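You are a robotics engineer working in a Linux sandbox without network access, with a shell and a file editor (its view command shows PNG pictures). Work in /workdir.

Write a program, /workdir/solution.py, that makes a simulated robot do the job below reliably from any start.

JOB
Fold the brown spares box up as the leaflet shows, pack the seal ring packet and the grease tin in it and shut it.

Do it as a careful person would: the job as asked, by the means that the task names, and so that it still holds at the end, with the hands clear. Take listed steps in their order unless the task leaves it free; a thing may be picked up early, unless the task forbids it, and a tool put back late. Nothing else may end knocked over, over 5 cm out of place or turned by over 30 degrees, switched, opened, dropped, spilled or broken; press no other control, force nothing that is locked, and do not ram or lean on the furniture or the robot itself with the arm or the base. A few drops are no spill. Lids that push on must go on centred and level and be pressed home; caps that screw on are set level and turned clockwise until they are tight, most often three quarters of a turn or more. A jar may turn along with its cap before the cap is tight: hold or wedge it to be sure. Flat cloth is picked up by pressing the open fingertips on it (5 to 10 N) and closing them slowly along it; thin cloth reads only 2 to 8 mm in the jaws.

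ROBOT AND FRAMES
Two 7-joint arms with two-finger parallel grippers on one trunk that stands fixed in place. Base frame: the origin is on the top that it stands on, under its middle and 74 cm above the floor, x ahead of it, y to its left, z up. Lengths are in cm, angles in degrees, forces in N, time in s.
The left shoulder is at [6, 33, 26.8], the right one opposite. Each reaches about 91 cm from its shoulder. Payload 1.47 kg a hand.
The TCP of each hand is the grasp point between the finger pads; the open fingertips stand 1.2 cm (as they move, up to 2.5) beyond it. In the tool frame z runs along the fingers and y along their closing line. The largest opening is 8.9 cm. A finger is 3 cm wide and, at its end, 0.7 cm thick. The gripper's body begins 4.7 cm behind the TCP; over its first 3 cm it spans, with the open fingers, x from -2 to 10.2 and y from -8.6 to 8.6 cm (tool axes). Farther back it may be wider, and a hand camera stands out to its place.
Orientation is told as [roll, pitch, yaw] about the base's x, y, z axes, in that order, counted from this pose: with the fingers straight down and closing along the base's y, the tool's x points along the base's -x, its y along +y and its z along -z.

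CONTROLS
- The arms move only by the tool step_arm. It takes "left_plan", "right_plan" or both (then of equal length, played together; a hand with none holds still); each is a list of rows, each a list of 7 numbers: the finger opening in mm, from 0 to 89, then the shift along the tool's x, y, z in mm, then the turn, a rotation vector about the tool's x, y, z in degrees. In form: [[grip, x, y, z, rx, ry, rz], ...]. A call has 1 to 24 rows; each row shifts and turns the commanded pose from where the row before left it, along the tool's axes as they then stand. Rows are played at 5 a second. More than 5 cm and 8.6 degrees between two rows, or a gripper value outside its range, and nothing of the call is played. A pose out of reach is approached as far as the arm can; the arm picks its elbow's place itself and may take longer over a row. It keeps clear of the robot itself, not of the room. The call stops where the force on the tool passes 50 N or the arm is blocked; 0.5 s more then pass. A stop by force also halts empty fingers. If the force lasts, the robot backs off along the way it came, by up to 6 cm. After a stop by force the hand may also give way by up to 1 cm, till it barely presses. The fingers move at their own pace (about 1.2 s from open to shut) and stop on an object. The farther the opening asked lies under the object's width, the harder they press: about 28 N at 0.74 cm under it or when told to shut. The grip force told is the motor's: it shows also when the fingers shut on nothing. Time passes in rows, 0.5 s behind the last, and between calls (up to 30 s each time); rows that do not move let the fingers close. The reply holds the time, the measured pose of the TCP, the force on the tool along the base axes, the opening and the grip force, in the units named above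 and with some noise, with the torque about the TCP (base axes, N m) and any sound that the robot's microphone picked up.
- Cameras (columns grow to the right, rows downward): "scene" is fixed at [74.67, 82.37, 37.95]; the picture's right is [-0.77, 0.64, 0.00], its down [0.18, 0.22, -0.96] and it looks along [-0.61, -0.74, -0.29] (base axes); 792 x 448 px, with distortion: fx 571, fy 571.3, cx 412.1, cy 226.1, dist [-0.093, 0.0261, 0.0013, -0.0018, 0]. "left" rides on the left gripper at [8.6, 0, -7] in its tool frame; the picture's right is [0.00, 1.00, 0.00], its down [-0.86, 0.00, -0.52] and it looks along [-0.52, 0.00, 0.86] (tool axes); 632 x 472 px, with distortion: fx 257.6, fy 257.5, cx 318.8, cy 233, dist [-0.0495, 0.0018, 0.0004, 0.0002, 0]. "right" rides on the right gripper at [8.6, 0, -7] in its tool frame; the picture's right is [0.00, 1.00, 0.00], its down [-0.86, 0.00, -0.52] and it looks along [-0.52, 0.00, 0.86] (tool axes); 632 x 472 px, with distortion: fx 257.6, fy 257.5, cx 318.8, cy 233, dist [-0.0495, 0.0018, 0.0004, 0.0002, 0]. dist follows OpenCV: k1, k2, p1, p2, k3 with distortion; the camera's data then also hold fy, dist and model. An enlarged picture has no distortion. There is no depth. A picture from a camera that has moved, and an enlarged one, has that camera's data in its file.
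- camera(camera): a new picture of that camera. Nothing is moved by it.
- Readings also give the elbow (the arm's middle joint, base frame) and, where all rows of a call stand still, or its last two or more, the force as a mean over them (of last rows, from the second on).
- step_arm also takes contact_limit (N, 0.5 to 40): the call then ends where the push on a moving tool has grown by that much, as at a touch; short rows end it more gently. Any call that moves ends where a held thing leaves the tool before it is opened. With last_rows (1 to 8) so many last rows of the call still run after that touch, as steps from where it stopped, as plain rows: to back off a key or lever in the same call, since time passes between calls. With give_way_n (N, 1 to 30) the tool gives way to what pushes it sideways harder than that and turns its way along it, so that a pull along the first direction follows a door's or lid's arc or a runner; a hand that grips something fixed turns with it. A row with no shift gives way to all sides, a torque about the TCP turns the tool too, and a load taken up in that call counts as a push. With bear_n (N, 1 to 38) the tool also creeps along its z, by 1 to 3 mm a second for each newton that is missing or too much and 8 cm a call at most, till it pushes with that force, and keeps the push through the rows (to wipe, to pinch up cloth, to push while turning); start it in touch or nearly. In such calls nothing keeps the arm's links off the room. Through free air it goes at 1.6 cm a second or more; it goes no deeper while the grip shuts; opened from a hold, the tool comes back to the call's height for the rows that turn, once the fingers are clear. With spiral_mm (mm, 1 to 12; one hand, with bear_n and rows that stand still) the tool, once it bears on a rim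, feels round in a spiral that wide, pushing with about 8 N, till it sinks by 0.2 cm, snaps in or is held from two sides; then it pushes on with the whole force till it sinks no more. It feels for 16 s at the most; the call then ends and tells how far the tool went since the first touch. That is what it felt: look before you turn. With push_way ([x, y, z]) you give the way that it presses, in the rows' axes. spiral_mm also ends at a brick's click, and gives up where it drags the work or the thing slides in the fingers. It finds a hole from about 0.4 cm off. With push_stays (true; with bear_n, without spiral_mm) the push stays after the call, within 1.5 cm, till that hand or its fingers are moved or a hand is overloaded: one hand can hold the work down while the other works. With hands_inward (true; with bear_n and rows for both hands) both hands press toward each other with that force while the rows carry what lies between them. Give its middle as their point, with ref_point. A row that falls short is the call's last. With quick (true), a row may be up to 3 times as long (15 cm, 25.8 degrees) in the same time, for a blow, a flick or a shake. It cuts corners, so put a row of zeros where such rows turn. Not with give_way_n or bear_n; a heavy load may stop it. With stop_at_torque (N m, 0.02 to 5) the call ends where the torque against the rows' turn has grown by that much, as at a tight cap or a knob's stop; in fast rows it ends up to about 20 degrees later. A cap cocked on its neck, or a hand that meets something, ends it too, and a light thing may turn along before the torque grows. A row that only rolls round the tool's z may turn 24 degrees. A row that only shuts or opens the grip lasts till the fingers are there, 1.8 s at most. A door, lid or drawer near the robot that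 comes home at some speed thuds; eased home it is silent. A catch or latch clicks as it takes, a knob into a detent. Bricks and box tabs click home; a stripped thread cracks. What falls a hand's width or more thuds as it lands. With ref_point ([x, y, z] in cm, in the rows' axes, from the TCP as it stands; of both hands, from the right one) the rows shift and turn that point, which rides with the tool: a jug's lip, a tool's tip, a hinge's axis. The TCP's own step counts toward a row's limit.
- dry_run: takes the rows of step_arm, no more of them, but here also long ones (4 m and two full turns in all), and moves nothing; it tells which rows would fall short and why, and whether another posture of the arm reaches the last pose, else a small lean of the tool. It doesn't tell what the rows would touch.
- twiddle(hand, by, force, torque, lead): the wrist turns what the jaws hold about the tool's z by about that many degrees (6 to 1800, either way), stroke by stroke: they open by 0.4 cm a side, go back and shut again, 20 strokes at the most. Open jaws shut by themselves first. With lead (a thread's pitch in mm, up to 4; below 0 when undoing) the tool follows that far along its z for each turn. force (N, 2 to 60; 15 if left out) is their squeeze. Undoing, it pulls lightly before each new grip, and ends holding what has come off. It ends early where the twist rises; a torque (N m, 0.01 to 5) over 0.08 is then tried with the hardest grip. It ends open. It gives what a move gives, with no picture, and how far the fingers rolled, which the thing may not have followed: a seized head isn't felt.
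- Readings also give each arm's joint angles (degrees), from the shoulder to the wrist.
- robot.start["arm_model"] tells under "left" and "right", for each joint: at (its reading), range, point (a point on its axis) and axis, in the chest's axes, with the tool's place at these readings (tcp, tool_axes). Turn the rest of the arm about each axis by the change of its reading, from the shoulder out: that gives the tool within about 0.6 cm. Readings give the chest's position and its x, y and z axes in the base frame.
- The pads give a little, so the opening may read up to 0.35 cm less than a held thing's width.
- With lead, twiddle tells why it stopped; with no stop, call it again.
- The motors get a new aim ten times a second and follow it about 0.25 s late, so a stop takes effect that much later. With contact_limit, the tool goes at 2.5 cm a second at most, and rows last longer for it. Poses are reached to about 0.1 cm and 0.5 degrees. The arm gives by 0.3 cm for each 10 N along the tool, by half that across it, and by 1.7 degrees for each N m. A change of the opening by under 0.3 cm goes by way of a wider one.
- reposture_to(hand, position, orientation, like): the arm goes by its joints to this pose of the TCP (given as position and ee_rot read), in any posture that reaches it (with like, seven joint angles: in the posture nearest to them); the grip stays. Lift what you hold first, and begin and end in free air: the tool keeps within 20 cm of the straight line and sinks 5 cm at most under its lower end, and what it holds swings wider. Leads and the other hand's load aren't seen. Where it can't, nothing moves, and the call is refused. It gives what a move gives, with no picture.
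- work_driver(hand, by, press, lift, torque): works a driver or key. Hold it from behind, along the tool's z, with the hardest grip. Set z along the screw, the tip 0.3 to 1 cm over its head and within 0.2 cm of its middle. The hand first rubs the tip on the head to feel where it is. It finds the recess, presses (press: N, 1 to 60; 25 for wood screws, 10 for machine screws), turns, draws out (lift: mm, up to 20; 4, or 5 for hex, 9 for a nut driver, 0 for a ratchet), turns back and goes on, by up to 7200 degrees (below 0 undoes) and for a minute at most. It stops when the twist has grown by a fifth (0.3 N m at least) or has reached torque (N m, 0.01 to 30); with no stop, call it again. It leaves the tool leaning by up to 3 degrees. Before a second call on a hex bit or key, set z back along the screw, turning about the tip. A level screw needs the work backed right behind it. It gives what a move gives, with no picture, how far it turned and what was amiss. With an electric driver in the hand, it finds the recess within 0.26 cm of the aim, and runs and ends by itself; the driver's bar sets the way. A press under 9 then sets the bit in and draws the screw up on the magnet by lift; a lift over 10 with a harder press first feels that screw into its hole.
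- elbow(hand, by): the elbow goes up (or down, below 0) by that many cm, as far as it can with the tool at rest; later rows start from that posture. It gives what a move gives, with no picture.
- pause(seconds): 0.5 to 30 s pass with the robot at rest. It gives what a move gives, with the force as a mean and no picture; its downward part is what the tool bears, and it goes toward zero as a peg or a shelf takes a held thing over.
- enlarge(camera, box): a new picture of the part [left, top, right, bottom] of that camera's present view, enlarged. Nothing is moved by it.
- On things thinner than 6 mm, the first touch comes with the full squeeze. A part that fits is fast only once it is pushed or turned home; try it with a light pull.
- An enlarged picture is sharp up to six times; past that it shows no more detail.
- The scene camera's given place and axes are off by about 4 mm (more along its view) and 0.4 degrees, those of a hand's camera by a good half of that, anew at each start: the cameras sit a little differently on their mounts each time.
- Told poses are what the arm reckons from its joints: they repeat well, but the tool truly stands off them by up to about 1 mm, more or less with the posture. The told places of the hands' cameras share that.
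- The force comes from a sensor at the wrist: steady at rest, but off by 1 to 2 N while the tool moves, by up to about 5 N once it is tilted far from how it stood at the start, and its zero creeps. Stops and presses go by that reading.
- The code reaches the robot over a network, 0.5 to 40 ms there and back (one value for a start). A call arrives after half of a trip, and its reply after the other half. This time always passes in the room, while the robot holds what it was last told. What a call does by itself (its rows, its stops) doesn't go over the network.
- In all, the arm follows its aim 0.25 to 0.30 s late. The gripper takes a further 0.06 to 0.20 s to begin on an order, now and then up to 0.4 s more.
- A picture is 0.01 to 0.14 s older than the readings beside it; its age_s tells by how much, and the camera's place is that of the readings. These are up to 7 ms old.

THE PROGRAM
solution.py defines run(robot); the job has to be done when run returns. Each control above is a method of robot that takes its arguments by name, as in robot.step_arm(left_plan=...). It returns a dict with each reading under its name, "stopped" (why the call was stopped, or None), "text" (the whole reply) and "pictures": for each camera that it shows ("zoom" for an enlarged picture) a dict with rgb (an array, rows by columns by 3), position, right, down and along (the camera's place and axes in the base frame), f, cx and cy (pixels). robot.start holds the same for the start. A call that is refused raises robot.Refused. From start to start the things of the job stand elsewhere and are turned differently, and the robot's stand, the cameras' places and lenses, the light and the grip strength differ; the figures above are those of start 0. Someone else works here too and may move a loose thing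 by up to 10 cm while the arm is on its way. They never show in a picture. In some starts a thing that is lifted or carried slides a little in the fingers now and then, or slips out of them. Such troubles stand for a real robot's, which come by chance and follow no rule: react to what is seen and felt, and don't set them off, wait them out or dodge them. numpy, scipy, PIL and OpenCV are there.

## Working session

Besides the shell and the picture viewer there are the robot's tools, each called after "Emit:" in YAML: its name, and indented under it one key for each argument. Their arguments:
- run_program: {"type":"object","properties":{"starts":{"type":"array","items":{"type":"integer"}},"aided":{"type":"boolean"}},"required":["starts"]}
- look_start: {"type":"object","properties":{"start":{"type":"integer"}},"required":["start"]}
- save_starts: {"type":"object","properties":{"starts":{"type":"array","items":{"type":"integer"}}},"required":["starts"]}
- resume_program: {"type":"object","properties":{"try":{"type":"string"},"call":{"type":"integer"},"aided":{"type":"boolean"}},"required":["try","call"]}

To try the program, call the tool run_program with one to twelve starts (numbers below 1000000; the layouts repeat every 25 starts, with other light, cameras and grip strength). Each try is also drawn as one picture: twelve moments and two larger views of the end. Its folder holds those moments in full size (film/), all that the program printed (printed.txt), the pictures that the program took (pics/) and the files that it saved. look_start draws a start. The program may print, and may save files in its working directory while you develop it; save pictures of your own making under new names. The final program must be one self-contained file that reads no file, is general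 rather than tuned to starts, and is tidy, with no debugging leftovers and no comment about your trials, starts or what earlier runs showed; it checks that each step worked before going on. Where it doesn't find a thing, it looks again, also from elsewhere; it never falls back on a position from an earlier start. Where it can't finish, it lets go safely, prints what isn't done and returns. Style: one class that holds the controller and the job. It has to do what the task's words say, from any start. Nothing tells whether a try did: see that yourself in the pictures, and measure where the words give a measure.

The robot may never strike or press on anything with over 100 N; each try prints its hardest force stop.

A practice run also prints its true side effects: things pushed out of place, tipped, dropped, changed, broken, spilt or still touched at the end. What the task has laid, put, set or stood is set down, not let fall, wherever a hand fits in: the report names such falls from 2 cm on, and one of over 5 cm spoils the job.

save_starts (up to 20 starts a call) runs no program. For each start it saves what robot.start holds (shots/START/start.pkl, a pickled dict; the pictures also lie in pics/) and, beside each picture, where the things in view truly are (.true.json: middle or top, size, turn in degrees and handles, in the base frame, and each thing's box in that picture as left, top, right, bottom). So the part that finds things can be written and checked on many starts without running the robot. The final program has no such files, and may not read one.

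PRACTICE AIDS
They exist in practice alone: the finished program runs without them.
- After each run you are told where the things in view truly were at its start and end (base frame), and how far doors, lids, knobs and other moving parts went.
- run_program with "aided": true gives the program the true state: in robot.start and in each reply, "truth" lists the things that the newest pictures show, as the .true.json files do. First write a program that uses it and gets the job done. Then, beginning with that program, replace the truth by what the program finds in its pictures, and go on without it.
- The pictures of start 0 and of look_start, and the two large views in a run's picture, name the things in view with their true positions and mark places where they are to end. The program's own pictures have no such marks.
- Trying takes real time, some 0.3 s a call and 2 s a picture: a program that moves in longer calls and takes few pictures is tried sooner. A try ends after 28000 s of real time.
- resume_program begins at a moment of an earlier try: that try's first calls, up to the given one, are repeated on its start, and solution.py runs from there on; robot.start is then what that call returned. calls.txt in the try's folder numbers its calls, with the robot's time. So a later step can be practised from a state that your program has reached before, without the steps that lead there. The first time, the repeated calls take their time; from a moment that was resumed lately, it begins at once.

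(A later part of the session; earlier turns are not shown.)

```bash
cd /workdir && cat src/c_mov.py src/d_plan.py
```

```text
class BoxPacker:
    """The controller and the job."""

    def __init__(self, robot):
        self.robot, self.reading = robot, robot.start
        self.random = np.random.default_rng(0)
        self.arm = {hand: arm_model(robot.start, hand) for hand in HANDS}
        self.aim = {hand: self.measured(hand) for hand in HANDS}
        self.zero = {hand: np.zeros(3) for hand in HANDS}   # the force read in free air
        self.mount = {hand: np.zeros(3) for hand in HANDS}  # how far a camera sits off its told place
        self.white = {}                                     # each camera's colour cast
        self.place, self.mirror = np.zeros(3), 1            # of the box: x, y, turn; -1 if the lid lies to the right
        self.angle = dict.fromkeys(PANELS, 0.)
        self.creased = set()                                # the panels whose creases have been set
        self.squared = self.locked = False
        self.clicks = 0
        self.items, self.packed = dict.fromkeys(ITEMS), set()
        self.carrier = None                                 # the hand that has taken an item
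        self.slipped = set()                                # the items that were lifted and not set down
        self.leaflet = self.leaflet_home = None             # where it stands, and where it stood if it was set back
        self.table = np.ones(GRID.shape[:2], bool)
        self.bare = self.table.copy()                       # where nothing lies that isn't part of the job
        self.clutter = 34 * self.table                      # how tall the things around may be
        self.room = self.airspace = None
        self.tried = []                                     # where the hands have begun the present step so far

    # ---- Frames and readings ----

    def frame(self, place):
        return turn(Z, place[2]) * (self.mirror, 1, 1), np.r_[place[:2], 0]

    def world(self, pose):
        axes, origin = self.frame(self.place)
        return Pose(axes @ pose.p + origin, axes @ pose.R * (1, self.mirror, 1), pose.g)

    def local(self, pose):
        axes, origin = self.frame(self.place)
        return Pose((pose.p - origin) @ axes, axes.T @ pose.R * (1, self.mirror, 1), pose.g)

    def measured(self, hand):
        R = Rotation.from_euler('xyz', self.reading[f'{hand}_ee_rot'], degrees=True).as_matrix() @ DOWN
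        return Pose(np.array(self.reading[f'{hand}_position']), R, np.clip(10 * self.reading[f'{hand}_opening'], 0, 89))

    def here(self, hand):
        return self.local(self.aim[hand])

    def force(self, hand):
        return (self.reading[f'{hand}_contact_force'] - self.zero[hand]) @ self.frame(self.place)[0]

    def posture(self, hand):
        return np.array([self.reading[f'{hand}_joint angles']])

    def body(self, hand, posture=None, radii=BERTHS):
        """An arm's balls: (x, y, z, radius)."""
        posture = self.posture(hand) if posture is None else posture
        return np.c_[arm_balls(self.arm[hand], posture, self.aim[hand].g)[0], radii]

    def laden(self):
        """Whether a hand has an item by its width."""
        return self.carrier and abs(self.measured(self.carrier).g - ITEM_WIDTH) < 7

    def take_bearings(self):
        """Counts further moves from where the hands really are."""
        self.aim = {hand: self.measured(hand)._replace(g=self.aim[hand].g) for hand in HANDS}

    # ---- Moving ----

    def play(self, rows, **options):
        """Plays up to 24 rows of poses in the base frame. Returns why the call was stopped, or None."""
        plans = {f'{hand}_plan': [] for hand in rows[0]}
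        for row in rows:
            for hand, pose in row.items():
                before, self.aim[hand] = self.aim[hand], pose
                twist = Rotation.from_matrix(before.R.T @ pose.R).as_rotvec(degrees=True)
                plans[f'{hand}_plan'].append(np.r_[pose.g, 10 * (pose.p - before.p) @ before.R, twist].tolist())
        self.reading = self.robot.step_arm(**plans, **options)
        self.clicks += sum(line.count('click') for line in self.reading['text'].splitlines() if 'heard' in line)
        if self.reading['stopped']:
            self.take_bearings()
        return self.reading['stopped']

    def move(self, paths, pace=4.5, jolted=False, **options):
        """Moves the hands in step through their poses, `pace` cm a row. Returns whether a touch ended the move.

        If a jolt on the hand that holds the work down stops the move, that hand presses again and it goes on, once."""
        rows = [self.aim]
        holding = {hand: [self.here(hand)] for hand in HANDS if hand not in paths and self.force(hand)[2] > 8}
        for k in range(max(map(len, paths.values()))):
            legs = {hand: (rows[-1][hand], self.world(path[min(k, len(path) - 1)])) for hand, path in paths.items()}
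            count = max(rows_needed(*leg, pace, 8) for leg in legs.values())
            rows += [dict(zip(legs, poses)) for poses in zip(*(between(*leg, count) for leg in legs.values()))]
        for first in range(1, len(rows), 24):
            stop = self.play(rows[first:first + 24], **options) or ''
            jolt = not jolted and 'its limit' in stop and any(hand in stop for hand in holding)
            if jolt or 'held thing' in stop and (self.laden() or not self.carrier):
                if holding:
                    self.move(holding, .3)
                rest = rows[min(first + int(re.search(r'\d+', stop)[0]), len(rows) - 1):]
                return self.move({hand: [self.local(row[hand]) for row in rest] for hand in paths}, pace, jolted or jolt,
                                 **options)
            if stop and 'contact_limit' in options and 'held thing' not in stop:
                return True
            if stop:
                raise RuntimeError(stop)
            if any(length(self.measured(hand).p - self.aim[hand].p) > 1 + length(self.force(hand)) / 10 for hand in paths):
                raise RuntimeError('an arm fell short')
        return False

    def grip(self, hand, opening):
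        """Opens or shuts the fingers and returns the opening that they reach."""
        self.move({hand: [self.here(hand)._replace(g=opening)]})
        return self.measured(hand).g

    def wait(self, seconds):
        self.reading = self.robot.pause(seconds=seconds)

    def descend(self, parts, step):
        """Feels the way down to just above the first poses. Returns whether it was clear; if not, it looks again."""
        self.take_bearings()
        touched = self.move({part.hand: [shifted(part.path[0], Z * .6)] for part in parts}, contact_limit=6)
        self.take_bearings()
        self.zero = {hand: np.array(self.reading[f'{hand}_contact_force']) for hand in HANDS}
        if touched:
            self.inspect(step.creases)
        return not touched

    def nudge(self, ways, newtons, stiffness, most):
        """Steps hands along their ways till they push with this force, or have gone `most`. Returns how far they went."""
        went = 0
        for _ in range(6):
            missing = newtons + np.mean([self.force(hand) @ way for hand, way in ways.items()])
            if abs(missing) < 1 or went >= most:
                break
            step = min(missing / stiffness, most - went)
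            self.move({hand: [shifted(self.here(hand), way * step)] for hand, way in ways.items()}, .3)
            went += step
        return went

    def press(self, hand, pose, newtons):
        """Sets the fingertips down at a pose and presses straight down there."""
        self.move({hand: [shifted(pose, Z * -.1)]}, .3)
        for _ in range(5):
            excess = self.force(hand) - Z * newtons
            if abs(excess).max() < 1.8:
                break
            if self.here(hand).p[2] < pose.p[2] - 1.2:
                raise RuntimeError('there is nothing firm under the fingers')
            self.move({hand: [shifted(self.here(hand), excess * (.02, .02, .025))]}, .3)

    def retreat(self):
        """Sets down what is carried, lets go of what is pinched and lifts the hands into free air."""
        if self.laden():
            with suppress(RuntimeError, self.robot.Refused):
                pose = self.here(self.carrier)
                self.move({self.carrier: [shifted(pose, -Z * tips_of(pose))]}, contact_limit=3)
        self.carrier = None
        self.map_room()
        for _ in range(2):
            self.take_bearings()
            with suppress(RuntimeError, self.robot.Refused):
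                for hand in HANDS:
                    if self.measured(hand).g > self.aim[hand].g + 1.5:
                        self.grip(hand, min(89, self.measured(hand).g + 22))
                tops = {hand: self.local(self.hover(self.aim[hand])) for hand in HANDS}
                if any(tops[hand].p[2] > self.aim[hand].p[2] + .5 for hand in HANDS):
                    self.move({hand: [tops[hand]] for hand in HANDS}, 2)
                return

    # ---- Planning ----

    def heights(self, without):
        """A map of the heights of all that stands on the table, but for the box and the named items."""
        feet = np.min([length(GRID - arm.foot) for arm in self.arm.values()], 0)
        items = {name: covered([placed(ITEMS[name], place)]) for name, place in self.items.items() if place is not None}
        doubtful = (feet > 20) & np.all([distance_to(item) > 9 for item in items.values()], 0)
        height = np.maximum(self.clutter * doubtful, 1.5 * (feet < FLANGE))
        for name in items.keys() - set(without):
            height[items[name]] = ITEM_HEIGHT + 1
        if self.leaflet is not None:
            board = covered([placed(LEAFLET, self.leaflet)])
            height[covered([placed(LEAFLET_FOOT, self.leaflet)])] = 1
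            height[board] = .5 + LEAFLET_SLOPE * (GRID[board] - self.leaflet[:2]) @ turn(Z, self.leaflet[2])[:2, 1]
            if sin(self.leaflet[2]) < 0:  # the leaflet stands ahead of the robot, so a wall may be behind it
                height[GRID[..., 0] > GRID[self.table][:, 0].max() - 2] = len(LEVELS)
        return height

    def box_points(self, changed=()):
        """Points all over the box as it is folded now, or with some creases changed."""
        frames = panel_frames({**self.angle, **dict(changed)})
        return np.concatenate([at_height(SAMPLES[name], CARD) @ frames[name][0].T + frames[name][1] for name in PANELS])

    def raised_points(self, creases=()):
        """Points all over the card that stands off the table, now or while the named creases are folded on."""
        points = np.concatenate([self.box_points({name: max(angle, self.angle[name]) for name in creases})
                                 for angle in (20, 55, 90, 130)[:4 if creases else 1]])
        return np.unique(np.r_[points[points[:, 2] > 3 * CARD].round(1), [-RIM * Z]], axis=0)

    def posts(self):
        """Where the robot stands on the table: (x, y, radius). Flat card slips under these, raised card doesn't."""
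        return np.array([(0, 0, POLE_FOOT)] + [(*arm.foot, FLANGE) for arm in self.arm.values()])

    def off_posts(self, points):
        return np.min([length(points[..., :2] - (x, y)) - radius for x, y, radius in self.posts()], 0)

    def map_room(self, without=()):
        """Maps what a working hand has to keep off (room) and what a travelling one has to (airspace)."""
        height, (axes, origin) = self.heights(without), self.frame(self.place)
        self.room = distance_field(height)
        rocked = [zip(SEESAW, angles) for angles in ((40, 0), (0, 20), (0, 45)) if 'back wall' in self.creased]
        box = np.concatenate([self.box_points(changed) for changed in [(), *rocked]]) @ axes.T + origin
        np.maximum.at(height, cells(box), box[:, 2] + 1)
        self.airspace = distance_field(np.maximum(height, RIM + 1))

    def hover(self, pose):
        """The lowest pose straight above the given one from which the hand is free to travel."""
        balls = hand_balls(pose.g) @ pose.R.T + pose.p + LEVELS[:, None, None] * Z
        free = (free_around(self.airspace, balls) - RADII[HAND]).min(1) > 2.7
        return shifted(pose, Z * free.argmax())

    def candidates(self, hand, ways, seeds=36):
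        """The best few postures in which an arm can follow each way, with their room and their balls on the way."""
        arm, fixed = self.arm[hand], np.r_[POLE_BALLS, self.body(OTHER[hand])[COLUMN]]
        paths = [[self.world(pose) for pose in way.path] for way in ways]
        stages = list(zip(*([self.hover(path[0]), *path, self.hover(path[-1])] for path in paths)))
        which = np.repeat(range(len(ways)), seeds)
        q = self.random.uniform(*arm.limits * .8, (len(which), 7))
        q[::seeds] = self.posture(hand)
        room, track = np.full(len(q), AMPLE), np.zeros((len(q), 0, 8))
        tries = [sum(rows_needed(way.path[0], pose, 1, 8) == 1 for who, pose in self.tried if who == hand) for way in ways]
        reluctance = .5 * (np.arange(len(ways)) / len(ways) + tries)
        for k, stage in enumerate(stages):
            legs = list(zip(stages[max(0, k - 1)], stage))
            count = max(rows_needed(*leg, 5, 20) for leg in legs)
            for poses in zip(*(between(*leg, count) for leg in legs)):
                p, R, opening = (np.array(values)[which] for values in zip(*poses))
                before, (q, miss) = q, solve(arm, p, R, q, 3 if k else 22)
                room = np.min([room, clearance(arm, q, opening, self.room if k else self.airspace, fixed).min(1),
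                               6 - 2000 * miss, 12 - abs(q - before).max(1) / 4 * bool(k)], 0)
            track = np.concatenate([track, np.c_[q, opening][:, None]], 1)
            room[~elbow_up(arm, track[:, 0, :7])] = -9
            cost = abs(track[:, 0, :7] - self.posture(hand)).sum(1) / 1000 + reluctance[which]
            keep = distinct(which, q, room - cost, 6 if k == len(stages) - 1 else 14)
            which, q, room, track, cost = (values[keep[room[keep] > -1]] for values in (which, q, room, track, cost))
        balls = np.stack([arm_balls(arm, stage[:, :7], stage[:, 7]) for stage in track.transpose(1, 0, 2)], 1)
        return [Part(hand, *ways[which[i]], track[i, :1, :7], room[i], cost[i], balls[i]) for i in range(len(q))]

    def plan(self, roles):
        """Shares out two roles among the hands. Returns the least room on the way and a part for each role."""
        pairs = [(a.cost + b.cost + (a.key - b.key) ** 2, min(a.room, b.room), a, b) for hand in HANDS if all(roles)
                 for a, b in product(self.candidates(hand, roles[0]), self.candidates(OTHER[hand], roles[1]))]
        best, result = -5, (-9, None)
        for cost, room, a, b in sorted(pairs, key=lambda pair: pair[0] - pair[1]):
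            if room - cost <= best:
                break
            stages = np.arange(max(len(a.balls), len(b.balls)) - 1)
            balls_a, balls_b = (part.balls[np.r_[np.minimum(stages, len(part.balls) - 2), -1]] for part in (a, b))
            room = min(room, gap(balls_a, RADII, balls_b, RADII).min() - .5)
            if room - cost > best:
                best, result = room - cost, (room, (a, b))
        return result

    def route(self, hand, start, goal, other, direct):
        """Postures that take an arm from start to goal by straight joint moves while the other one stands at `other`."""
        arm, others, ends = self.arm[hand], np.r_[POLE_BALLS, self.body(OTHER[hand], other)], np.r_[start, goal]
        room = partial(clearance, arm, opening=self.aim[hand].g, field=self.airspace, others=others)
        at_ends, shares = room(ends), np.linspace(0, 1, 22)[:, None]

        def spare(q):
            """The room beyond what is needed. Near an end that is tight itself, less is needed."""
            near_ends = (at_ends - .5 + abs(q[:, None] - ends).max(2, keepdims=True) / 25).min(1)
            return (room(q) - np.minimum(TRAVEL_ROOM, near_ends)).min(1)

        def free(a, b):
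            q = (a[:, None] * (1 - shares) + b[:, None] * shares).reshape(-1, 7)
            p = tool_of(arm, link_frames(arm, q))[0].reshape(-1, len(shares), 3)
            straight = length(p - p[:, :1] * (1 - shares) - p[:, -1:] * shares) < 17
            level = p[..., 2] > p[:, [0, -1], 2].min(1, keepdims=True) - 4
            return (straight & level & (spare(q) > 0).reshape(level.shape)).all(1)

        if at_ends[1].min() < -1:
            return None
        if direct and free(start, goal)[0]:
            return [(hand, goal)]
        trees = [start], [goal]  # the ways that lead out from either end
        for spread in 15, 25, 40, 25, 60, 25, 40, 25, 60, 25:
            a, b = (self.random.choice([way[-1] for way in tree], 2000) for tree in trees)
            stops = self.random.normal(a + (b - a) * self.random.uniform(-.5, 1.5, (len(a), 1)).clip(0, 1), spread)
            p, R = tool_of(arm, link_frames(arm, stops))
            stops = stops[(abs(p - (24, 0, 37)) < (26, 55, 27)).all(1) & (R[:, 2, 2] < 0) & elbow_up(arm, stops)]
            stops = stops[spare(stops) > .5][:80]
            for tree in trees:
                tips = np.array([way[-1] for way in tree])
                nearest = (abs(stops[:, None] - tips).max(2) + [25 * len(way) for way in tree]).argmin(1)
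                tree += [np.r_[tree[nearest[k]], [stops[k]]] for k in np.flatnonzero(free(tips[nearest], stops))]
            pairs = sorted(product(*trees), key=lambda pair: abs(pair[0][-1] - pair[1][-1]).max())[:100]
            joined = free(*np.array([(a[-1], b[-1]) for a, b in pairs]).transpose(1, 0, 2))
            ways = [np.r_[a, b[::-1]] for (a, b), fits in zip(pairs, joined) if fits and len(a) + len(b) > 2]
            if ways:
                way = min(ways, key=lambda way: np.sqrt(abs(np.diff(way, axis=0)).max(1)).sum())
                return [(hand, posture) for posture in way[1:, None]]
        return None

    def itinerary(self, goals, direct):
        """The joint moves that bring both arms to their goals, one after the other; one may first have to make way."""
        orders = goals, goals[::-1]
        aside = ([(part.hand, part.posture), *order] for order in orders for part in
                 sorted(self.candidates(order[1][0], self.idle()), key=lambda part: part.cost - part.room)[:8:2])
        for order in chain(orders, aside):
            now, moves = {hand: self.posture(hand) for hand in HANDS}, []
            for hand, goal in order:
                leg = self.route(hand, now[hand], goal, now[OTHER[hand]], direct)
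                if leg is None:
                    break
                now[hand], moves = goal, moves + leg
            else:
                return moves
        return []

    def travel(self, parts, direct):
        """Brings the arms into the parts' postures. Returns whether they got there."""
        if any(abs(self.aim[part.hand].g - part.path[0].g) > 3 for part in parts):
            self.move({part.hand: [self.here(part.hand)._replace(g=part.path[0].g)] for part in parts})
        for hand, posture in self.itinerary([(part.hand, part.posture) for part in parts], direct):
            if abs(self.posture(hand) - posture).max() > 1:
                (p,), (R,) = tool_of(self.arm[hand], link_frames(self.arm[hand], posture))
                orientation = Rotation.from_matrix(R @ DOWN).as_euler('xyz', degrees=True)
                with suppress(self.robot.Refused):
                    self.reading = self.robot.reposture_to(hand=hand, position=p.tolist(), like=posture[0].tolist(),
                                                           orientation=orientation.tolist())
                self.take_bearings()
            if abs(self.posture(hand) - posture).max() > 12:
                return False
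        return all(abs(self.posture(part.hand) - part.posture).max() <= 12 for part in parts)

    def engage(self, roles, parts=None):
        """Brings both hands to hover over the beginnings of their roles, and returns their parts."""
        for attempt in range(6):
            if attempt or parts is None:
                parts = self.plan(roles)[1]
            self.tried += [(part.hand, part.path[0]) for part in parts or ()]
            if parts and self.travel(sorted(parts, key=lambda part: part.hand, reverse=attempt % 2), attempt < 2):
                return parts
        raise RuntimeError('the arms find no way there')

    def idle(self):
        """The role of a hand that keeps out of the way."""
        return [Way(None, [self.local(tool(np.array([27, y, 32]), yaw, opening=89))])
                for yaw in (180, 0, 90, -90) for y in (32, -32)]
```

```bash
cd /workdir && cat src/a_geo.py
```

```text
"""Folds the spares box from its flat blank, packs the packet and the tin in it and shuts it.

Lengths are in cm, angles in degrees, forces in N and finger openings in mm. All handwork is written in the box frame:
its origin is the middle of the box's base, u runs across it away from the robot and v toward the lid.
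"""
import re
from collections import Counter, namedtuple
from contextlib import suppress
from functools import partial
from itertools import chain, product
from types import SimpleNamespace

import cv2
import numpy as np
from scipy import ndimage
from scipy.spatial import KDTree
from scipy.spatial.transform import Rotation

Pose = namedtuple('Pose', 'p R g')                          # TCP, tool axes, finger opening
Panel = namedtuple('Panel', 'parent out hinge outline')     # the crease lies `hinge` from the origin along `out`
Way = namedtuple('Way', 'style path key', defaults=[0])     # one way to play a role; like keys go together best
Part = namedtuple('Part', 'hand style path key posture room cost balls')  # a way as one arm would go it
Step = namedtuple('Step', 'label done action creases item', defaults=[(), None])

HANDS = ('left', 'right')
OTHER = {'left': 'right', 'right': 'left'}
X, Y, Z = np.eye(3)
DOWN = np.diag([-1., 1., -1.])

# Balls that cover the right arm at zero readings, from its foot: (link, x, y, z, radius). The left is its mirror image.
LINK_BALLS = np.array([
    (0, 0, 0, 5, 5), (0, 0, 0, 10, 4.8), (0, 0, 0, 15, 4.8), (0, 0, 0, 21, 4.8), (0, 0, 0, 26.8, 6.8), (0, 0, 5, 26.8, 5),
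    (1, 0, 10.5, 26.8, 5.3), (1, 0, 10.5, 33, 4.8), (1, 0, 10, 39, 5), (1, 0, 5, 39, 4.5), (1, 0, 0, 39.5, 5),
    (1, 0, 0, 46, 4.5), (2, 0, 0, 51, 6.5), (2, 5.25, 0, 56, 7), (2, 5.25, -4.5, 56, 6.6), (3, 5.25, -9, 56, 7),
    (3, 1.5, -9, 60.5, 6.6), (3, -2.5, -8.5, 65, 6.8), (3, -2.5, -4, 65, 6.3), (3, -2.5, 0, 66, 6.6),
    (3, -2.5, 0, 72, 6.2), (4, -2.5, -1, 77, 4), (4, -2.5, -6, 83, 3.3), (4, -2.5, -6, 90.4, 4),
    (5, -2.5, 2, 90.4, 4.5), (5, -6, 3, 90.4, 4.2), (5, -10.1, 0, 89, 4.8), (5, -10.1, 0, 95, 4.3),
    (5, -10.1, 0, 100, 4.3)])
# Balls that cover a hand, in its tool frame: (x, y, z, radius, share of the opening that adds to y).
HAND_BALLS = np.array([
    (0, 2.2, -10, 3.6, 0), (0, -2.2, -10, 3.6, 0), (-3.8, 0, -10, 2.8, 0), (9.2, 0, -8, 2.9, 0), (6.5, 0, -12, 2, 0),
    (0, 3.3, -5.5, 2, .4), (0, -3.3, -5.5, 2, -.4), (0, .3, -2, 1.5, .5), (0, -.3, -2, 1.5, -.5),
    (0, 0, .3, 1.2, .5), (0, 0, .3, 1.2, -.5)])
LINKS, RADII = LINK_BALLS[:, 0].astype(int), np.r_[LINK_BALLS[:, 4], HAND_BALLS[:, 3]]
BERTHS = RADII + np.pad((3.6, 3.3, 3, 2.2), (0, len(RADII) - 4))  # the arms give their columns a wide berth
COLUMN, MOVING, UPPER_ARM, ELBOW, WRIST, HAND = slice(5), slice(5, None), slice(12), 13, slice(22, 29), slice(29, None)
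# The pole between the arms: (x, y, z, radius).
POLE_BALLS = np.array([(0, 0, 2, 4.9), (5.3, 0, 10, 3), (1.5, 0, 9, 3.5), (-3, 0, 10, 3), (-7, 0, 10, 3.5)]
                      + [(.2 - .268 * z, 0, 11.4 + z, 2.4) for z in range(3, 75, 3)])
FLANGE, POLE_FOOT, ROOM_BEHIND, ELBOW_RESERVE = 6.3, 3.6, 27, np.array([0, 0, 0, 8, 0, 0, 0])
AMPLE, ENOUGH = 3., 1.                  # room around a working arm
TRAVEL_ROOM = 6, 3, 3, 3, 2, 2, .5       # room around a travelling arm, in the order of clearance()

# Maps of the table: cell size, the place of the first cell, and the place of every cell.
CELL, CORNER = .5, np.array([-40., -80.])
GRID = CORNER + CELL * np.stack(np.mgrid[:220, :320], -1)
LEVELS = np.arange(48, dtype='f')


def band(v0, v1, half0, half1):
    return np.array([(-half0, v0), (half0, v0), (half1, v1), (-half1, v1)], float)


def ring(radius, count):
    angles = np.linspace(0, 2 * np.pi, count, endpoint=False)
    return radius * np.c_[np.cos(angles), np.sin(angles)]


def blank_panels():
    """The panels of the flat blank, each after its parent. The base and the back wall seesaw on the table."""
    ear = np.array([(9.43, 9.3), (14.2, 9.3), (14.2, 13.35), (13.2, 15.3), (9.43, 15.3)])
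    wall = np.array([(9.15, -9.4), (14.36, -9.4), (14.36, 9.4), (9.15, 9.4)])
    wing = np.array([(8.65, 15.65), (10.65, 16.5), (11.85, 18), (13.1, 20.9), (13.1, 30.8), (8.65, 32.55)])
    panels = {'base': Panel(None, -Y, -9.65, band(-9.65, 9.65, 9.15, 9.15)),
              'front wall': Panel('base', -Y, 9.65, band(-9.65, -14.95, 9.28, 9.28)),
              'wall top': Panel('front wall', -Y, 14.95, band(-14.95, -15.65, 9.28, 8.85)),
              'inner wall': Panel('wall top', -Y, 15.65, band(-15.65, -20.8, 8.85, 8.53)),
              'back wall': Panel(None, Y, 9.65, band(9.65, 15, 9.1, 9.1)),
              'lid': Panel('back wall', Y, 15, band(15, 33.3, 8.68, 8.68)),
              'flap': Panel('lid', Y, 33.3, band(33.3, 37.7, 8.1, 6.95))}
    for side, s in (('far', 1), ('near', -1)):
        panels[f'{side} side'] = Panel('base', s * X, 9.15, wall * (s, 1))
        panels[f'{side} front ear'] = Panel(f'{side} side', -Y, 9.3, ear * (s, -1))
        panels[f'{side} back ear'] = Panel(f'{side} side', Y, 9.3, ear * (s, 1))
        panels[f'{side} wing'] = Panel('lid', s * X, 8.65, wing * (s, 1))
    return panels


def points_on(outline):
    """The corners of an outline and points 1 cm apart within it."""
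    low, high = outline.min(0), outline.max(0)
    inner = [p for p in product(*map(np.arange, low + .1, high)) if cv2.pointPolygonTest(outline.astype('f'), p, 0) > 0]
    return np.r_[outline, inner]


PANELS = blank_panels()
WIDTH = {name: (panel.outline @ panel.out[:2]).max() - panel.hinge for name, panel in PANELS.items()}
SAMPLES = {name: points_on(panel.outline) for name, panel in PANELS.items()}
SIDES, WINGS = ('far side', 'near side'), ('far wing', 'near wing')
FRONT_EARS, BACK_EARS = ('near front ear', 'far front ear'), ('far back ear', 'near back ear')
FRONT, SEESAW = ('front wall', 'wall top', 'inner wall'), ('base', 'back wall')
BACK_CREASE = np.array([0, 9.65, .15])
CARD, RIM = .3, 5.5
SET_SHARE = .58  # of a bend, this much stays when the card springs back
ITEMS = {'seal ring packet': band(-2.6, 2.6, 4.25, 4.25), 'grease tin': ring(2.55, 16)}
ITEM_HEIGHT, ITEM_WIDTH = 1.8, 51
LEAFLET, LEAFLET_FOOT, LEAFLET_SLOPE = band(0, 14.5, 21, 21), band(0, 19.5, 21, 21), 1.88
WORK_DEPTH = 31.8  # how much free table the blank needs ahead of the robot


def cos(degrees):
    return np.cos(np.radians(degrees))


def sin(degrees):
    return np.sin(np.radians(degrees))


def heading(vector):
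    return np.degrees(np.arctan2(vector[1], vector[0]))


def length(vectors):
    return np.linalg.norm(vectors, axis=-1)


def turn(axis, degrees):
    return cv2.Rodrigues(np.radians(degrees) * np.asarray(axis, float))[0]


def at_height(points, z):
    return np.concatenate([points, np.broadcast_to(z, points.shape[:-1])[..., None]], -1)


def slab(outline, height):
    return np.r_[at_height(outline, 0), at_height(outline, height)]


def placed(points, place):
    """Plane points as they lie at a place (x, y, turn), or at each of many places."""
    x, y, angle = np.asarray(place, float).T[..., None]
    u, v = points.T[:2]
    return np.stack([x + u * cos(angle) - v * sin(angle), y + u * sin(angle) + v * cos(angle)], -1)


def panel_frames(angles):
    """For each panel, the turn and shift from the flat blank to the folded box."""
    frames = {None: (np.eye(3), np.zeros(3))}
    for name, panel in PANELS.items():
        (R, t), crease = frames[panel.parent], panel.out * panel.hinge + Z * CARD / 2
        fold = turn((panel.out[1], -panel.out[0], 0), angles[name])
        frames[name] = R @ fold, t + R @ (crease - fold @ crease)
    return frames


def tip_length(opening):
    """How far the fingertips stand beyond the TCP."""
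    return np.sqrt(30.25 - (opening / 20 - .8935) ** 2) - 3.004


def tips_of(pose):
    return pose.p + pose.R[:, 2] * tip_length(pose.g)


def tool(tips, yaw, lean=(0, 0), opening=0, leading=0 * X):
    """The pose with the fingertips at `tips`, the camera toward `yaw` and the wrist leaning toward +u and +v.

    With `leading`, `tips` is the narrow side of the fingertips that faces that way, not their middle."""
    R = turn((-lean[1], lean[0], 0), 1) @ turn(Z, yaw + 180) @ DOWN
    return Pose(tips - R @ (1.5 * np.sign(R[:, 0] @ leading), 0, tip_length(opening)), R, opening)


def standing(pose):
    """The pose raised so that the lowest corner of the fingertips is where their middle was."""
    return shifted(pose, Z * (1.5 * abs(pose.R[2, 0]) + .65 * abs(pose.R[2, 1])))


def shifted(pose, by):
    return pose._replace(p=pose.p + by)


def pusher(name, style, r, z, inward=0):
    """Shut fingers whose narrow side faces a panel's crease from `r` outside it; style: (place along it, yaw, lean)."""
    (along, yaw, lean), out = style, PANELS[name].out
    across = abs(np.cross(out, Z))
    tips = out * (PANELS[name].hinge + r) + across * along + Z * z
    return tool(tips, heading(out) + yaw, across * lean - out * inward, leading=-out)


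def pusher_styles(name):
    places = (26, 28.5, 23.5) if name in WINGS else (0, 4, -4, 7.5, -7.5)
    return [(along, yaw, lean) for lean in (0, 15, -15) for along in places for yaw in (0, 180)]


def bending(name, style, radius, angle):
    """The poses in which a corner of the fingertips bends an upright panel on to `angle`."""
    return [pusher(name, style, radius * cos(a) - .15 * sin(a), radius * sin(a) + .15) for a in np.linspace(90, angle, 7)]


def astride_front(style, outside, z, opening, tilt=0):
    """Open fingers astride the front wall, the outer one so far outside it and at that height; style: (yaw, lean)."""
    tips = (0, -9.8 - outside, z) + opening / 20 * (cos(tilt) * Y + sin(tilt) * Z)
    return standing(tool(tips, style[0], (style[1], -tilt), opening))


def between(a, b, count):
    twist = Rotation.from_matrix(a.R.T @ b.R).as_rotvec(degrees=True)
    return [Pose(a.p + (b.p - a.p) * k, a.R @ turn(twist, k), b.g) for k in np.arange(1, count + 1) / count]


def rows_needed(a, b, shift, degrees):
    angle = np.degrees(np.arccos(np.clip(((a.R * b.R).sum() - 1) / 2, -1, 1)))
    return int(np.ceil(max(1, length(b.p - a.p) / shift, angle / degrees)))


def hand_balls(opening):
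    return HAND_BALLS[:, :3] + np.multiply.outer(opening, HAND_BALLS[:, 4] / 10)[..., None] * Y


def gap(a, radii_a, b, radii_b):
    """The least distance between two sets of balls."""
    square = (a * a).sum(-1)[..., :, None] + (b * b).sum(-1)[..., None, :] - 2 * a @ np.swapaxes(b, -1, -2)
    return (np.sqrt(np.maximum(square, 0)) - radii_a[:, None] - radii_b).min((-1, -2))


def cells(points):
    index = np.clip(np.round((points[..., :2] - CORNER) / CELL).astype(int), 0, np.array(GRID.shape[:2]) - 1)
    return index[..., 0], index[..., 1]


def drawn(shape, outlines):
    """A mask of the convex hulls of outlines, which are given as (column, row)."""
    mask = np.zeros(shape, np.uint8)
    for outline in outlines:
        cv2.fillConvexPoly(mask, cv2.convexHull(np.round(outline * 16).astype(np.int32, order='C')), 1, shift=4)
    return mask


def covered(outlines):
    """The map cells under outlines."""
    return drawn(GRID.shape[:2], [((outline[:, :2] - CORNER) / CELL)[:, ::-1] for outline in outlines]) > 0


def rim_of(points):
    """Of points that cover a shape, the two outermost in each strip across it."""
    strips = [points[np.floor(points[:, 1] / 2) == k, :2] for k in np.unique(np.floor(points[:, 1] / 2))]
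    return np.concatenate([strip[[strip[:, 0].argmin(), strip[:, 0].argmax()]] for strip in strips])


def distance_to(occupied):
    return ndimage.distance_transform_edt(~occupied) * CELL


def white_of(log):
    """A hand camera's colour cast, from its gripper's white body and the blue table, in a picture's logarithm."""
    white = np.median(log[-6:, 250:380], axis=(0, 1))
    red, green, blue = cv2.split(log - white)
    table = (red - blue)[(abs(red - blue + .35) < .18) & (green > -1.2)]
    return white + (X - Z) * (.35 * (np.median(table) + .33) if table.size > .05 * red.size else 0)


def project(view, points):
    local = (points - view.position) @ view.axes.T - view.mount
    return local[..., :2] / np.maximum(local[..., 2:], 1) * view.focus + view.centre


def silhouette(view, solids):
    return drawn(view.seen.shape, [project(view, solid) for solid in solids])


def from_above(views, kind, z):
    """A map of where `kind` is (above 0) and is not (below 0) seen at the height z."""
    maps = [cv2.remap(view.evidence[kind], project(view, at_height(GRID, z)).astype('f'), None, cv2.INTER_LINEAR)
            for view in views]
    return np.clip(sum(maps), -1, 1)


def support(views, kind, solids):
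    """How many more pixels speak for than against `kind` being where the solids are."""
    masks = [silhouette(view, solids) for view in views]
    return sum(cv2.mean(view.evidence[kind], mask)[0] * cv2.countNonZero(mask) for view, mask in zip(views, masks))


def best_match(evidence, outlines, surround, turns):
    """The share of agreeing cells, and the place, where a map best shows the outlines with nothing in their surround."""
    half, best = int(length(np.concatenate(outlines + surround)).max() / CELL) + 1, (-1, None)
    for angle in turns:
        inner, outer = (drawn((2 * half + 1,) * 2, [placed(o, (0, 0, angle))[:, ::-1] / CELL + half for o in shapes])
                        for shapes in (outlines, outlines + surround))
        score = cv2.filter2D(evidence.astype('f'), -1, (2. * inner - outer) / outer.sum(), borderType=cv2.BORDER_CONSTANT)
        if score.max() > best[0]:
            best = score.max(), np.r_[GRID.reshape(-1, 2)[score.argmax()], angle]
    return best


def climb(score, values, steps, halvings):
    """Raises score(values) by ever smaller steps along one value at a time."""
    best = score(values)
    for scale in .5 ** np.arange(halvings + 1):
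        before = None
        while before != best:
            before = best
            for step, sign in product(np.diag(steps), (scale, -scale)):
                while (tried := score(values + step * sign)) > best:
                    best, values = tried, values + step * sign
    return values
```

```bash
cd /workdir && cat dev/f; cat dev/mk; ls runs | tail -20; grep -n "shut the lid" runs/081_start121/log.txt | cut -c1-150; awk '/shut the lid/{f=1} f' runs/081_start121/log.txt | cut -c1-200 | head -75
```

```text
#!/bin/bash
# dev/f run pattern nth lines
bash /workdir/dev/l $1 v | awk -v a="$2" '$0~a{c++} c>='$3'{print}' | cut -c1-170 | sed 's/^ *\. //' | head -$4
#!/bin/bash
# dev/mk [until-label | max attempts] [state-file] [extra.py]   |   dev/mk final
cd /workdir; cat src/*.py > solution.py
if [ "$1" != final ]; then echo "UNTIL='$1'; STATE='$( [ -n "$2" ] && cat $2)'" >> solution.py; cat dev/dbg.py $3 >> solution.py; fi
python3 -m py_compile solution.py
076_start72
076_start74
077_start80
077_start83
077_start86
077_start88
077_start90
077_start93
077_start95
077_start99
078_start83
079_start45
080_start45
081_start100
081_start107
081_start112
081_start115
081_start120
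081_start121
081_start83
306:Trying to shut the lid: a wing does not go in.
Trying to shut the lid: a wing does not go in.
  #734 t1189 [25.1 -2.3 -3.4] err [-0.1  0.9  0.6] BW=29/4 L=30/30 FL=3/76
FOLD THE FAR WING
  leaflet err? [-8.  0.  0.]
  #752 t1221 [25.2 -2.  -4.4] err [ 0.1  1.2 -0.4] 
  disturbed 742 [ 0.1  0.3 -1. ]
  #769 t1252 [25.1 -3.1 -4.6] err [-0.1  0.1 -0.6] fG=110/90
  disturbed 760 [-0.1 -1.1 -0.2]
  room 1.2 [('r', (23.5, 180, -15)), ('l', None)]
     . 781 l[-0.6  0.7  1.2]  [-0.3 -2.9  0.1]
     . 782 l[-2.7  1.  12.7] FL=71 [-0.3 -2.9  0.1]
     . 783 l[-2.9 -0.6 18.2]  [-0.3 -2.9  0.1]
     . 784 l[-1.4  1.1 18.6]  [-0.3 -2.9  0.1]
     . 785 l[-1.5  0.9 18.7] r[ 2.3 -1.1  2.9] fG=163 [-0.3 -2.9  0.1]
     . 787 l[-1.6  1.  18.6] r[-0.2  0.4 -0.1] fG=98 [-0.3 -2.9  0.1]
  leaflet err? [8. 0. 0.]
  #794 t1300 [24.6 -6.2 -4.4] err [-0.2 -0.2  0.2] BW=0/0 L=30/2 FL=3/70 fG=102/98
FOLD THE NEAR WING
  room -9.0 ->  None -9.0 3s
Trying to fold the near wing: the arms find no way there.
  #798 t1309 [24.6 -6.2 -4.2] err [-0.1 -0.2  0.3] nG=118/93
FOLD THE NEAR WING
Trying to fold the near wing: the arms find no way there.
  #802 t1314 [24.6 -6.2 -4.1] err [-0.1 -0.2  0.4] 
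END t1314 real 1480 cpu 104
```

```bash
cd /workdir && sed -n 268,307p runs/081_start121/log.txt | cut -c1-200; echo ----; awk '/SHUT THE LID/{f=1} f' runs/081_start120/log.txt | cut -c1-200 | head -50
```

```text
     . 637 r[-0.1 -0.2 -0.3] g49.9  [0.2 0.2 0.4]
     . 638 r[ 0.3  0.  -0.3] g49.9  [0.2 0.2 0.4]
     . 639 r[0.  0.  0.3] g49.9  [0.2 0.2 0.4]
     . 640 r[-0.1 -0.2  0.4] g62.9  [0.2 0.2 0.4]
  #646 t1057 [25.  -3.2 -5. ] err [-0.2 -0.2 -0.4] 
SHUT THE LID
  room 2.8 [('l', (3, 0, 12)), ('r', (3, 0, 0))]
  #666 t1089 [25.  -3.2 -5. ] err [-0.2 -0.2 -0.4] 
  disturbed 658 [0. 0. 0.]
   DEV 671 right [ 87. -15. -12. 121. 161. -72. -94.] [  68.   -1.   14.  130.   34.  -42. -103.] [-24. -43.  71. 132. -25. -38. -15.]
  room 2.6 [('l', (3, 0, 12)), ('r', (3, 0, 12))]
  #689 t1123 [25.1 -3.2 -5. ] err [-0.1 -0.2 -0.4] 
  disturbed 679 [0.1 0.  0. ]
  room 2.7 [('l', (3, 0, 0)), ('r', (0, 0, 0))]
     . 702 l[ 0.1 -0.2  0.1] r[0.3 0.  0.1]  [0.1 0.2 0.4]
     . 703 l[-0.   0.4  0.1] FL=90 [0.1 0.2 0.4]
     . 704 l[0.5 3.  1.3] FL=92 [0.1 0.2 0.4]
     . 705 l[ 0.5  3.9 -0.1] r[ 0.4 -3.   0.9]  [0.1 0.2 0.4]
     . 706 l[0.2 5.1 0. ] r[ 0.1 -4.   0.8]  [0.1 0.2 0.4]
     . 707 l[ 0.2  4.9 -0.1] r[ 0.1 -4.1  0.8]  [0.1 0.2 0.4]
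     . 708 l[-0.6  7.   3.4] r[ 0.1 -4.6  0.9]  [0.1 0.2 0.4]
     . 709 l[0.2 8.5 0.5] r[-0.2 -8.   2. ] FL=89 [0.1 0.2 0.4]
     . 710 l[0.5 8.4 0.5] r[-0.2 -7.9  1.9]  [0.1 0.2 0.4]
     . 711 l[0.5 8.3 0.4] r[-0.2 -7.9  1.9]  [0.1 0.2 0.4]
     . 712 l[0.3 7.2 0.3] r[-0.1 -7.8  2. ]  [0.1 0.2 0.4]
     . 713 l[ 0.5 10.9  1.6] r[-0.5 -9.3  2.3]  [0.1 0.2 0.4]
     . 714 l[1.  8.9 1.1] r[-0.4 -9.3  2.3] FL=87 [0.1 0.2 0.4]
     . 715 l[0.6 6.6 0.7] r[-0.3 -8.4  1.7]  [0.1 0.2 0.4]
     . 716 l[ 0.8 12.2  2.9] r[ -0.6 -10.    2.3]  [0.1 0.2 0.4]
     . 717 l[0.7 6.9 1.3] r[-0.5 -9.2  3.3] FL=85 [0.1 0.2 0.4]
     . 718 l[ 1.2 12.4  4.2] r[-0.5 -9.8  2.4] L=1 [0.1 0.2 0.4]
     . 719 l[0.9 9.4 3. ] r[-0.6 -9.9  2.4]  [0.1 0.2 0.4]
     . 720 l[0.4 7.2 2.3] r[-0.1 -9.2  2.3]  [0.1 0.2 0.4]
     . 721 l[ 0.7 10.3  4.4] r[-0.2 -9.3  2.2] L=3 [0.1 0.2 0.4]
     . 722 l[1.3 8.6 3.4] r[-0.2 -9.3  1.8]  [0.1 0.2 0.4]
     . 723 l[0.5 6.2 2.7] r[ 0.  -8.1  1.4]  [0.1 0.2 0.4]
   STOP 724 step_arm stopped in row 9 (left hand): the force on the tool changed by as much as was asked; the commanded pose now li l[-0.5  1.5  2.2]z22.5 r[0.5 0.  0.2]z6.0
     . 724 l[-0.9  0.3  2.8] L=78 FL=77 fBE=94 [0.1 0.2 0.4]
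Trying to shut the lid: a wing does not go in.
  #734 t1189 [25.1 -2.3 -3.4] err [-0.1  0.9  0.6] BW=29/4 L=30/30 FL=3/76
----
SHUT THE LID
  room 2.1 [('l', (3, 0, 12)), ('r', (3, 0, 28))]
  #584 t994 [23.6 -6.1 -5. ] err [-0.1  0.2 -0.4] 
  disturbed 574 [ 0.   0.1 -0.1]
  room 1.7 [('l', (3, 0, 12)), ('r', (0, 0, 12))]
     . 597 l[-1.2  1.5  4.5] r[ 0.  -0.3 -0.2]  [ 0.1 -0.2  0.4]
     . 598 l[-0.4  3.1  4.1] FL=90 [ 0.1 -0.2  0.4]
     . 599 l[0.2 2.8 3.7]  [ 0.1 -0.2  0.4]
     . 600 l[-0.6  5.7  4.2] r[-0.1 -2.8  0. ]  [ 0.1 -0.2  0.4]
     . 601 l[-0.2  5.3  0.2] r[ 0.1 -5.6  0.6]  [ 0.1 -0.2  0.4]
     . 602 l[0.2 6.8 0.5] r[ 0.2 -7.   0.9]  [ 0.1 -0.2  0.4]
     . 603 l[ 0.3 11.   1.7] r[-0.5 -9.4  1.6]  [ 0.1 -0.2  0.4]
     . 604 l[-0.1  7.2  0.8] r[-0.8 -8.5  1.3] FL=85 [ 0.1 -0.2  0.4]
     . 605 l[ 0.9 11.6  2.4] r[ -0.7 -10.4   1.6]  [ 0.1 -0.2  0.4]
     . 606 l[ 0.9 10.2  2.1] r[ -0.6 -10.8   1.6]  [ 0.1 -0.2  0.4]
     . 607 l[0.5 7.6 1.8] r[-0.7 -9.1  1.4]  [ 0.1 -0.2  0.4]
     . 608 l[ 0.1 11.7  3.7] r[ -1.3 -10.    1.7] L=0 [ 0.1 -0.2  0.4]
     . 609 l[0.4 7.7 2.6] r[-0.8 -9.4  1.5]  [ 0.1 -0.2  0.4]
     . 610 l[0.6 7.9 2.5] r[-0.8 -9.2  1.2]  [ 0.1 -0.2  0.4]
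     . 611 l[0.6 8.1 2.5] r[-0.7 -8.9  1.4]  [ 0.1 -0.2  0.4]
     . 612 l[0.2 6.6 1.9] r[-0.8 -7.4  1. ]  [ 0.1 -0.2  0.4]
     . 613 l[ 1.  10.7  4.5] r[-0.8 -8.6  1.2] L=2 [ 0.1 -0.2  0.4]
     . 614 l[0.7 7.8 3.2] r[-0.7 -8.5  1.2]  [ 0.1 -0.2  0.4]
     . 615 l[0.5 8.2 3.2] r[-0.5 -8.3  1.1]  [ 0.1 -0.2  0.4]
     . 616 l[0.1 5.3 1.9] r[-0.1 -6.3  0.6] FL=82 [ 0.1 -0.2  0.4]
     . 617 l[0.4 7.5 3.1] r[-0.4 -6.4  0.9]  [ 0.1 -0.2  0.4]
     . 618 l[0.3 7.3 2.9] r[-0.4 -6.6  0.9]  [ 0.1 -0.2  0.4]
     . 619 l[-0.7  1.9  1.4] r[-0.6 -2.  -0.1] BW=91 L=65 FL=77 [ 0.4 -0.1 -3. ]
     . 620 l[-1.3  2.1  4.5] r[-0.6 -1.3  0.2] FL=89 [ 0.5 -0.1 -3. ]
     . 621 l[-1.   1.6  7.6] r[-0.  -2.2 -1.9] L=76 FL=115 [ 0.6 -0.2 -3. ]
     . 622 l[1.3 0.2 2.8] r[ 0.  -0.1 -0.1] L=80 FL=96 [ 0.5 -0.2 -3. ]
     . 623 l[-0.1  0.8  3.1] L=87 FL=93 [ 0.5 -0.2 -3. ]
     . 624 l[ 0.4 -0.4  1.6] BW=88 L=91 FL=88 fBE=91 [ 0.4 -1.3 -4.7]
     . 625 l[-0.1 -0.6  1.5]  [ 0.4 -1.3 -4.7]
     . 626 l[-0.5 -0.4  2.1]  [ 0.4 -1.3 -4.7]
     . 627 l[-0.5 -0.5  1.9] L=94 FL=86 [ 0.4 -1.3 -4.7]
     . 628 l[-0.7 -0.3  1.6]  [ 0.4 -1.3 -4.7]
  #637 t1102 [23.9 -7.4 -9.6] err [-0.1 -0.   0.1] BW=88/88 L=91/94 FL=89/86 fBE=96/91 nBE=96/91 s[-0.8  1.2] g[-0.1  1.5]
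The box is folded, packed and shut.
END t1102 real 1231 cpu 84
```

```bash
cd /workdir && cat dev/pc; ls runs/081_start121/pics | tail -30 | tr '\n' ' '; ls runs/081_start121/pics | wc -l; sed -n 720,727p runs/081_start121/calls.txt | cut -c1-260
```

```text
#!/usr/bin/env python3
# dev/pc run cols width call...  -> /tmp/a.png of the pictures taken by those calls
import sys,glob,re; sys.path.insert(0,'/workdir/dev'); from vis import mont
d=glob.glob('/workdir/runs/'+sys.argv[1]+'*')[0]
calls=[int(l.split()[0]) for l in open(d+'/calls.txt') if l.split()[-1]=='camera']
pics=sorted(glob.glob(d+'/pics/*.png'),key=lambda f:int(re.findall(r'(\d+)_[a-z]+\.png',f)[0]))
m=dict(zip(calls[::-1],pics[::-1])); mont([m[int(c)] for c in sys.argv[4:]],'/tmp/a.png',int(sys.argv[2]),int(sys.argv[3]))
811_right.json 811_right.png 818_left.json 818_left.png 819_right.json 819_right.png 827_left.json 827_left.png 828_right.json 828_right.png 835_left.json 835_left.png 836_right.json 836_right.png 839_left.json 839_left.png 840_right.json 840_right.png 853_left.json 853_left.png 854_right.json 854_right.png 857_left.json 857_left.png 858_right.json 858_right.png 861_left.json 861_left.png 862_right.json 862_right.png 362
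720 1157.5 s step_arm
721 1158.6 s step_arm
722 1159.4 s step_arm
723 1160.1 s step_arm
724 1172.7 s step_arm
725 1174.0 s step_arm
726 1176.0 s step_arm
727 1177.6 s reposture_to
```

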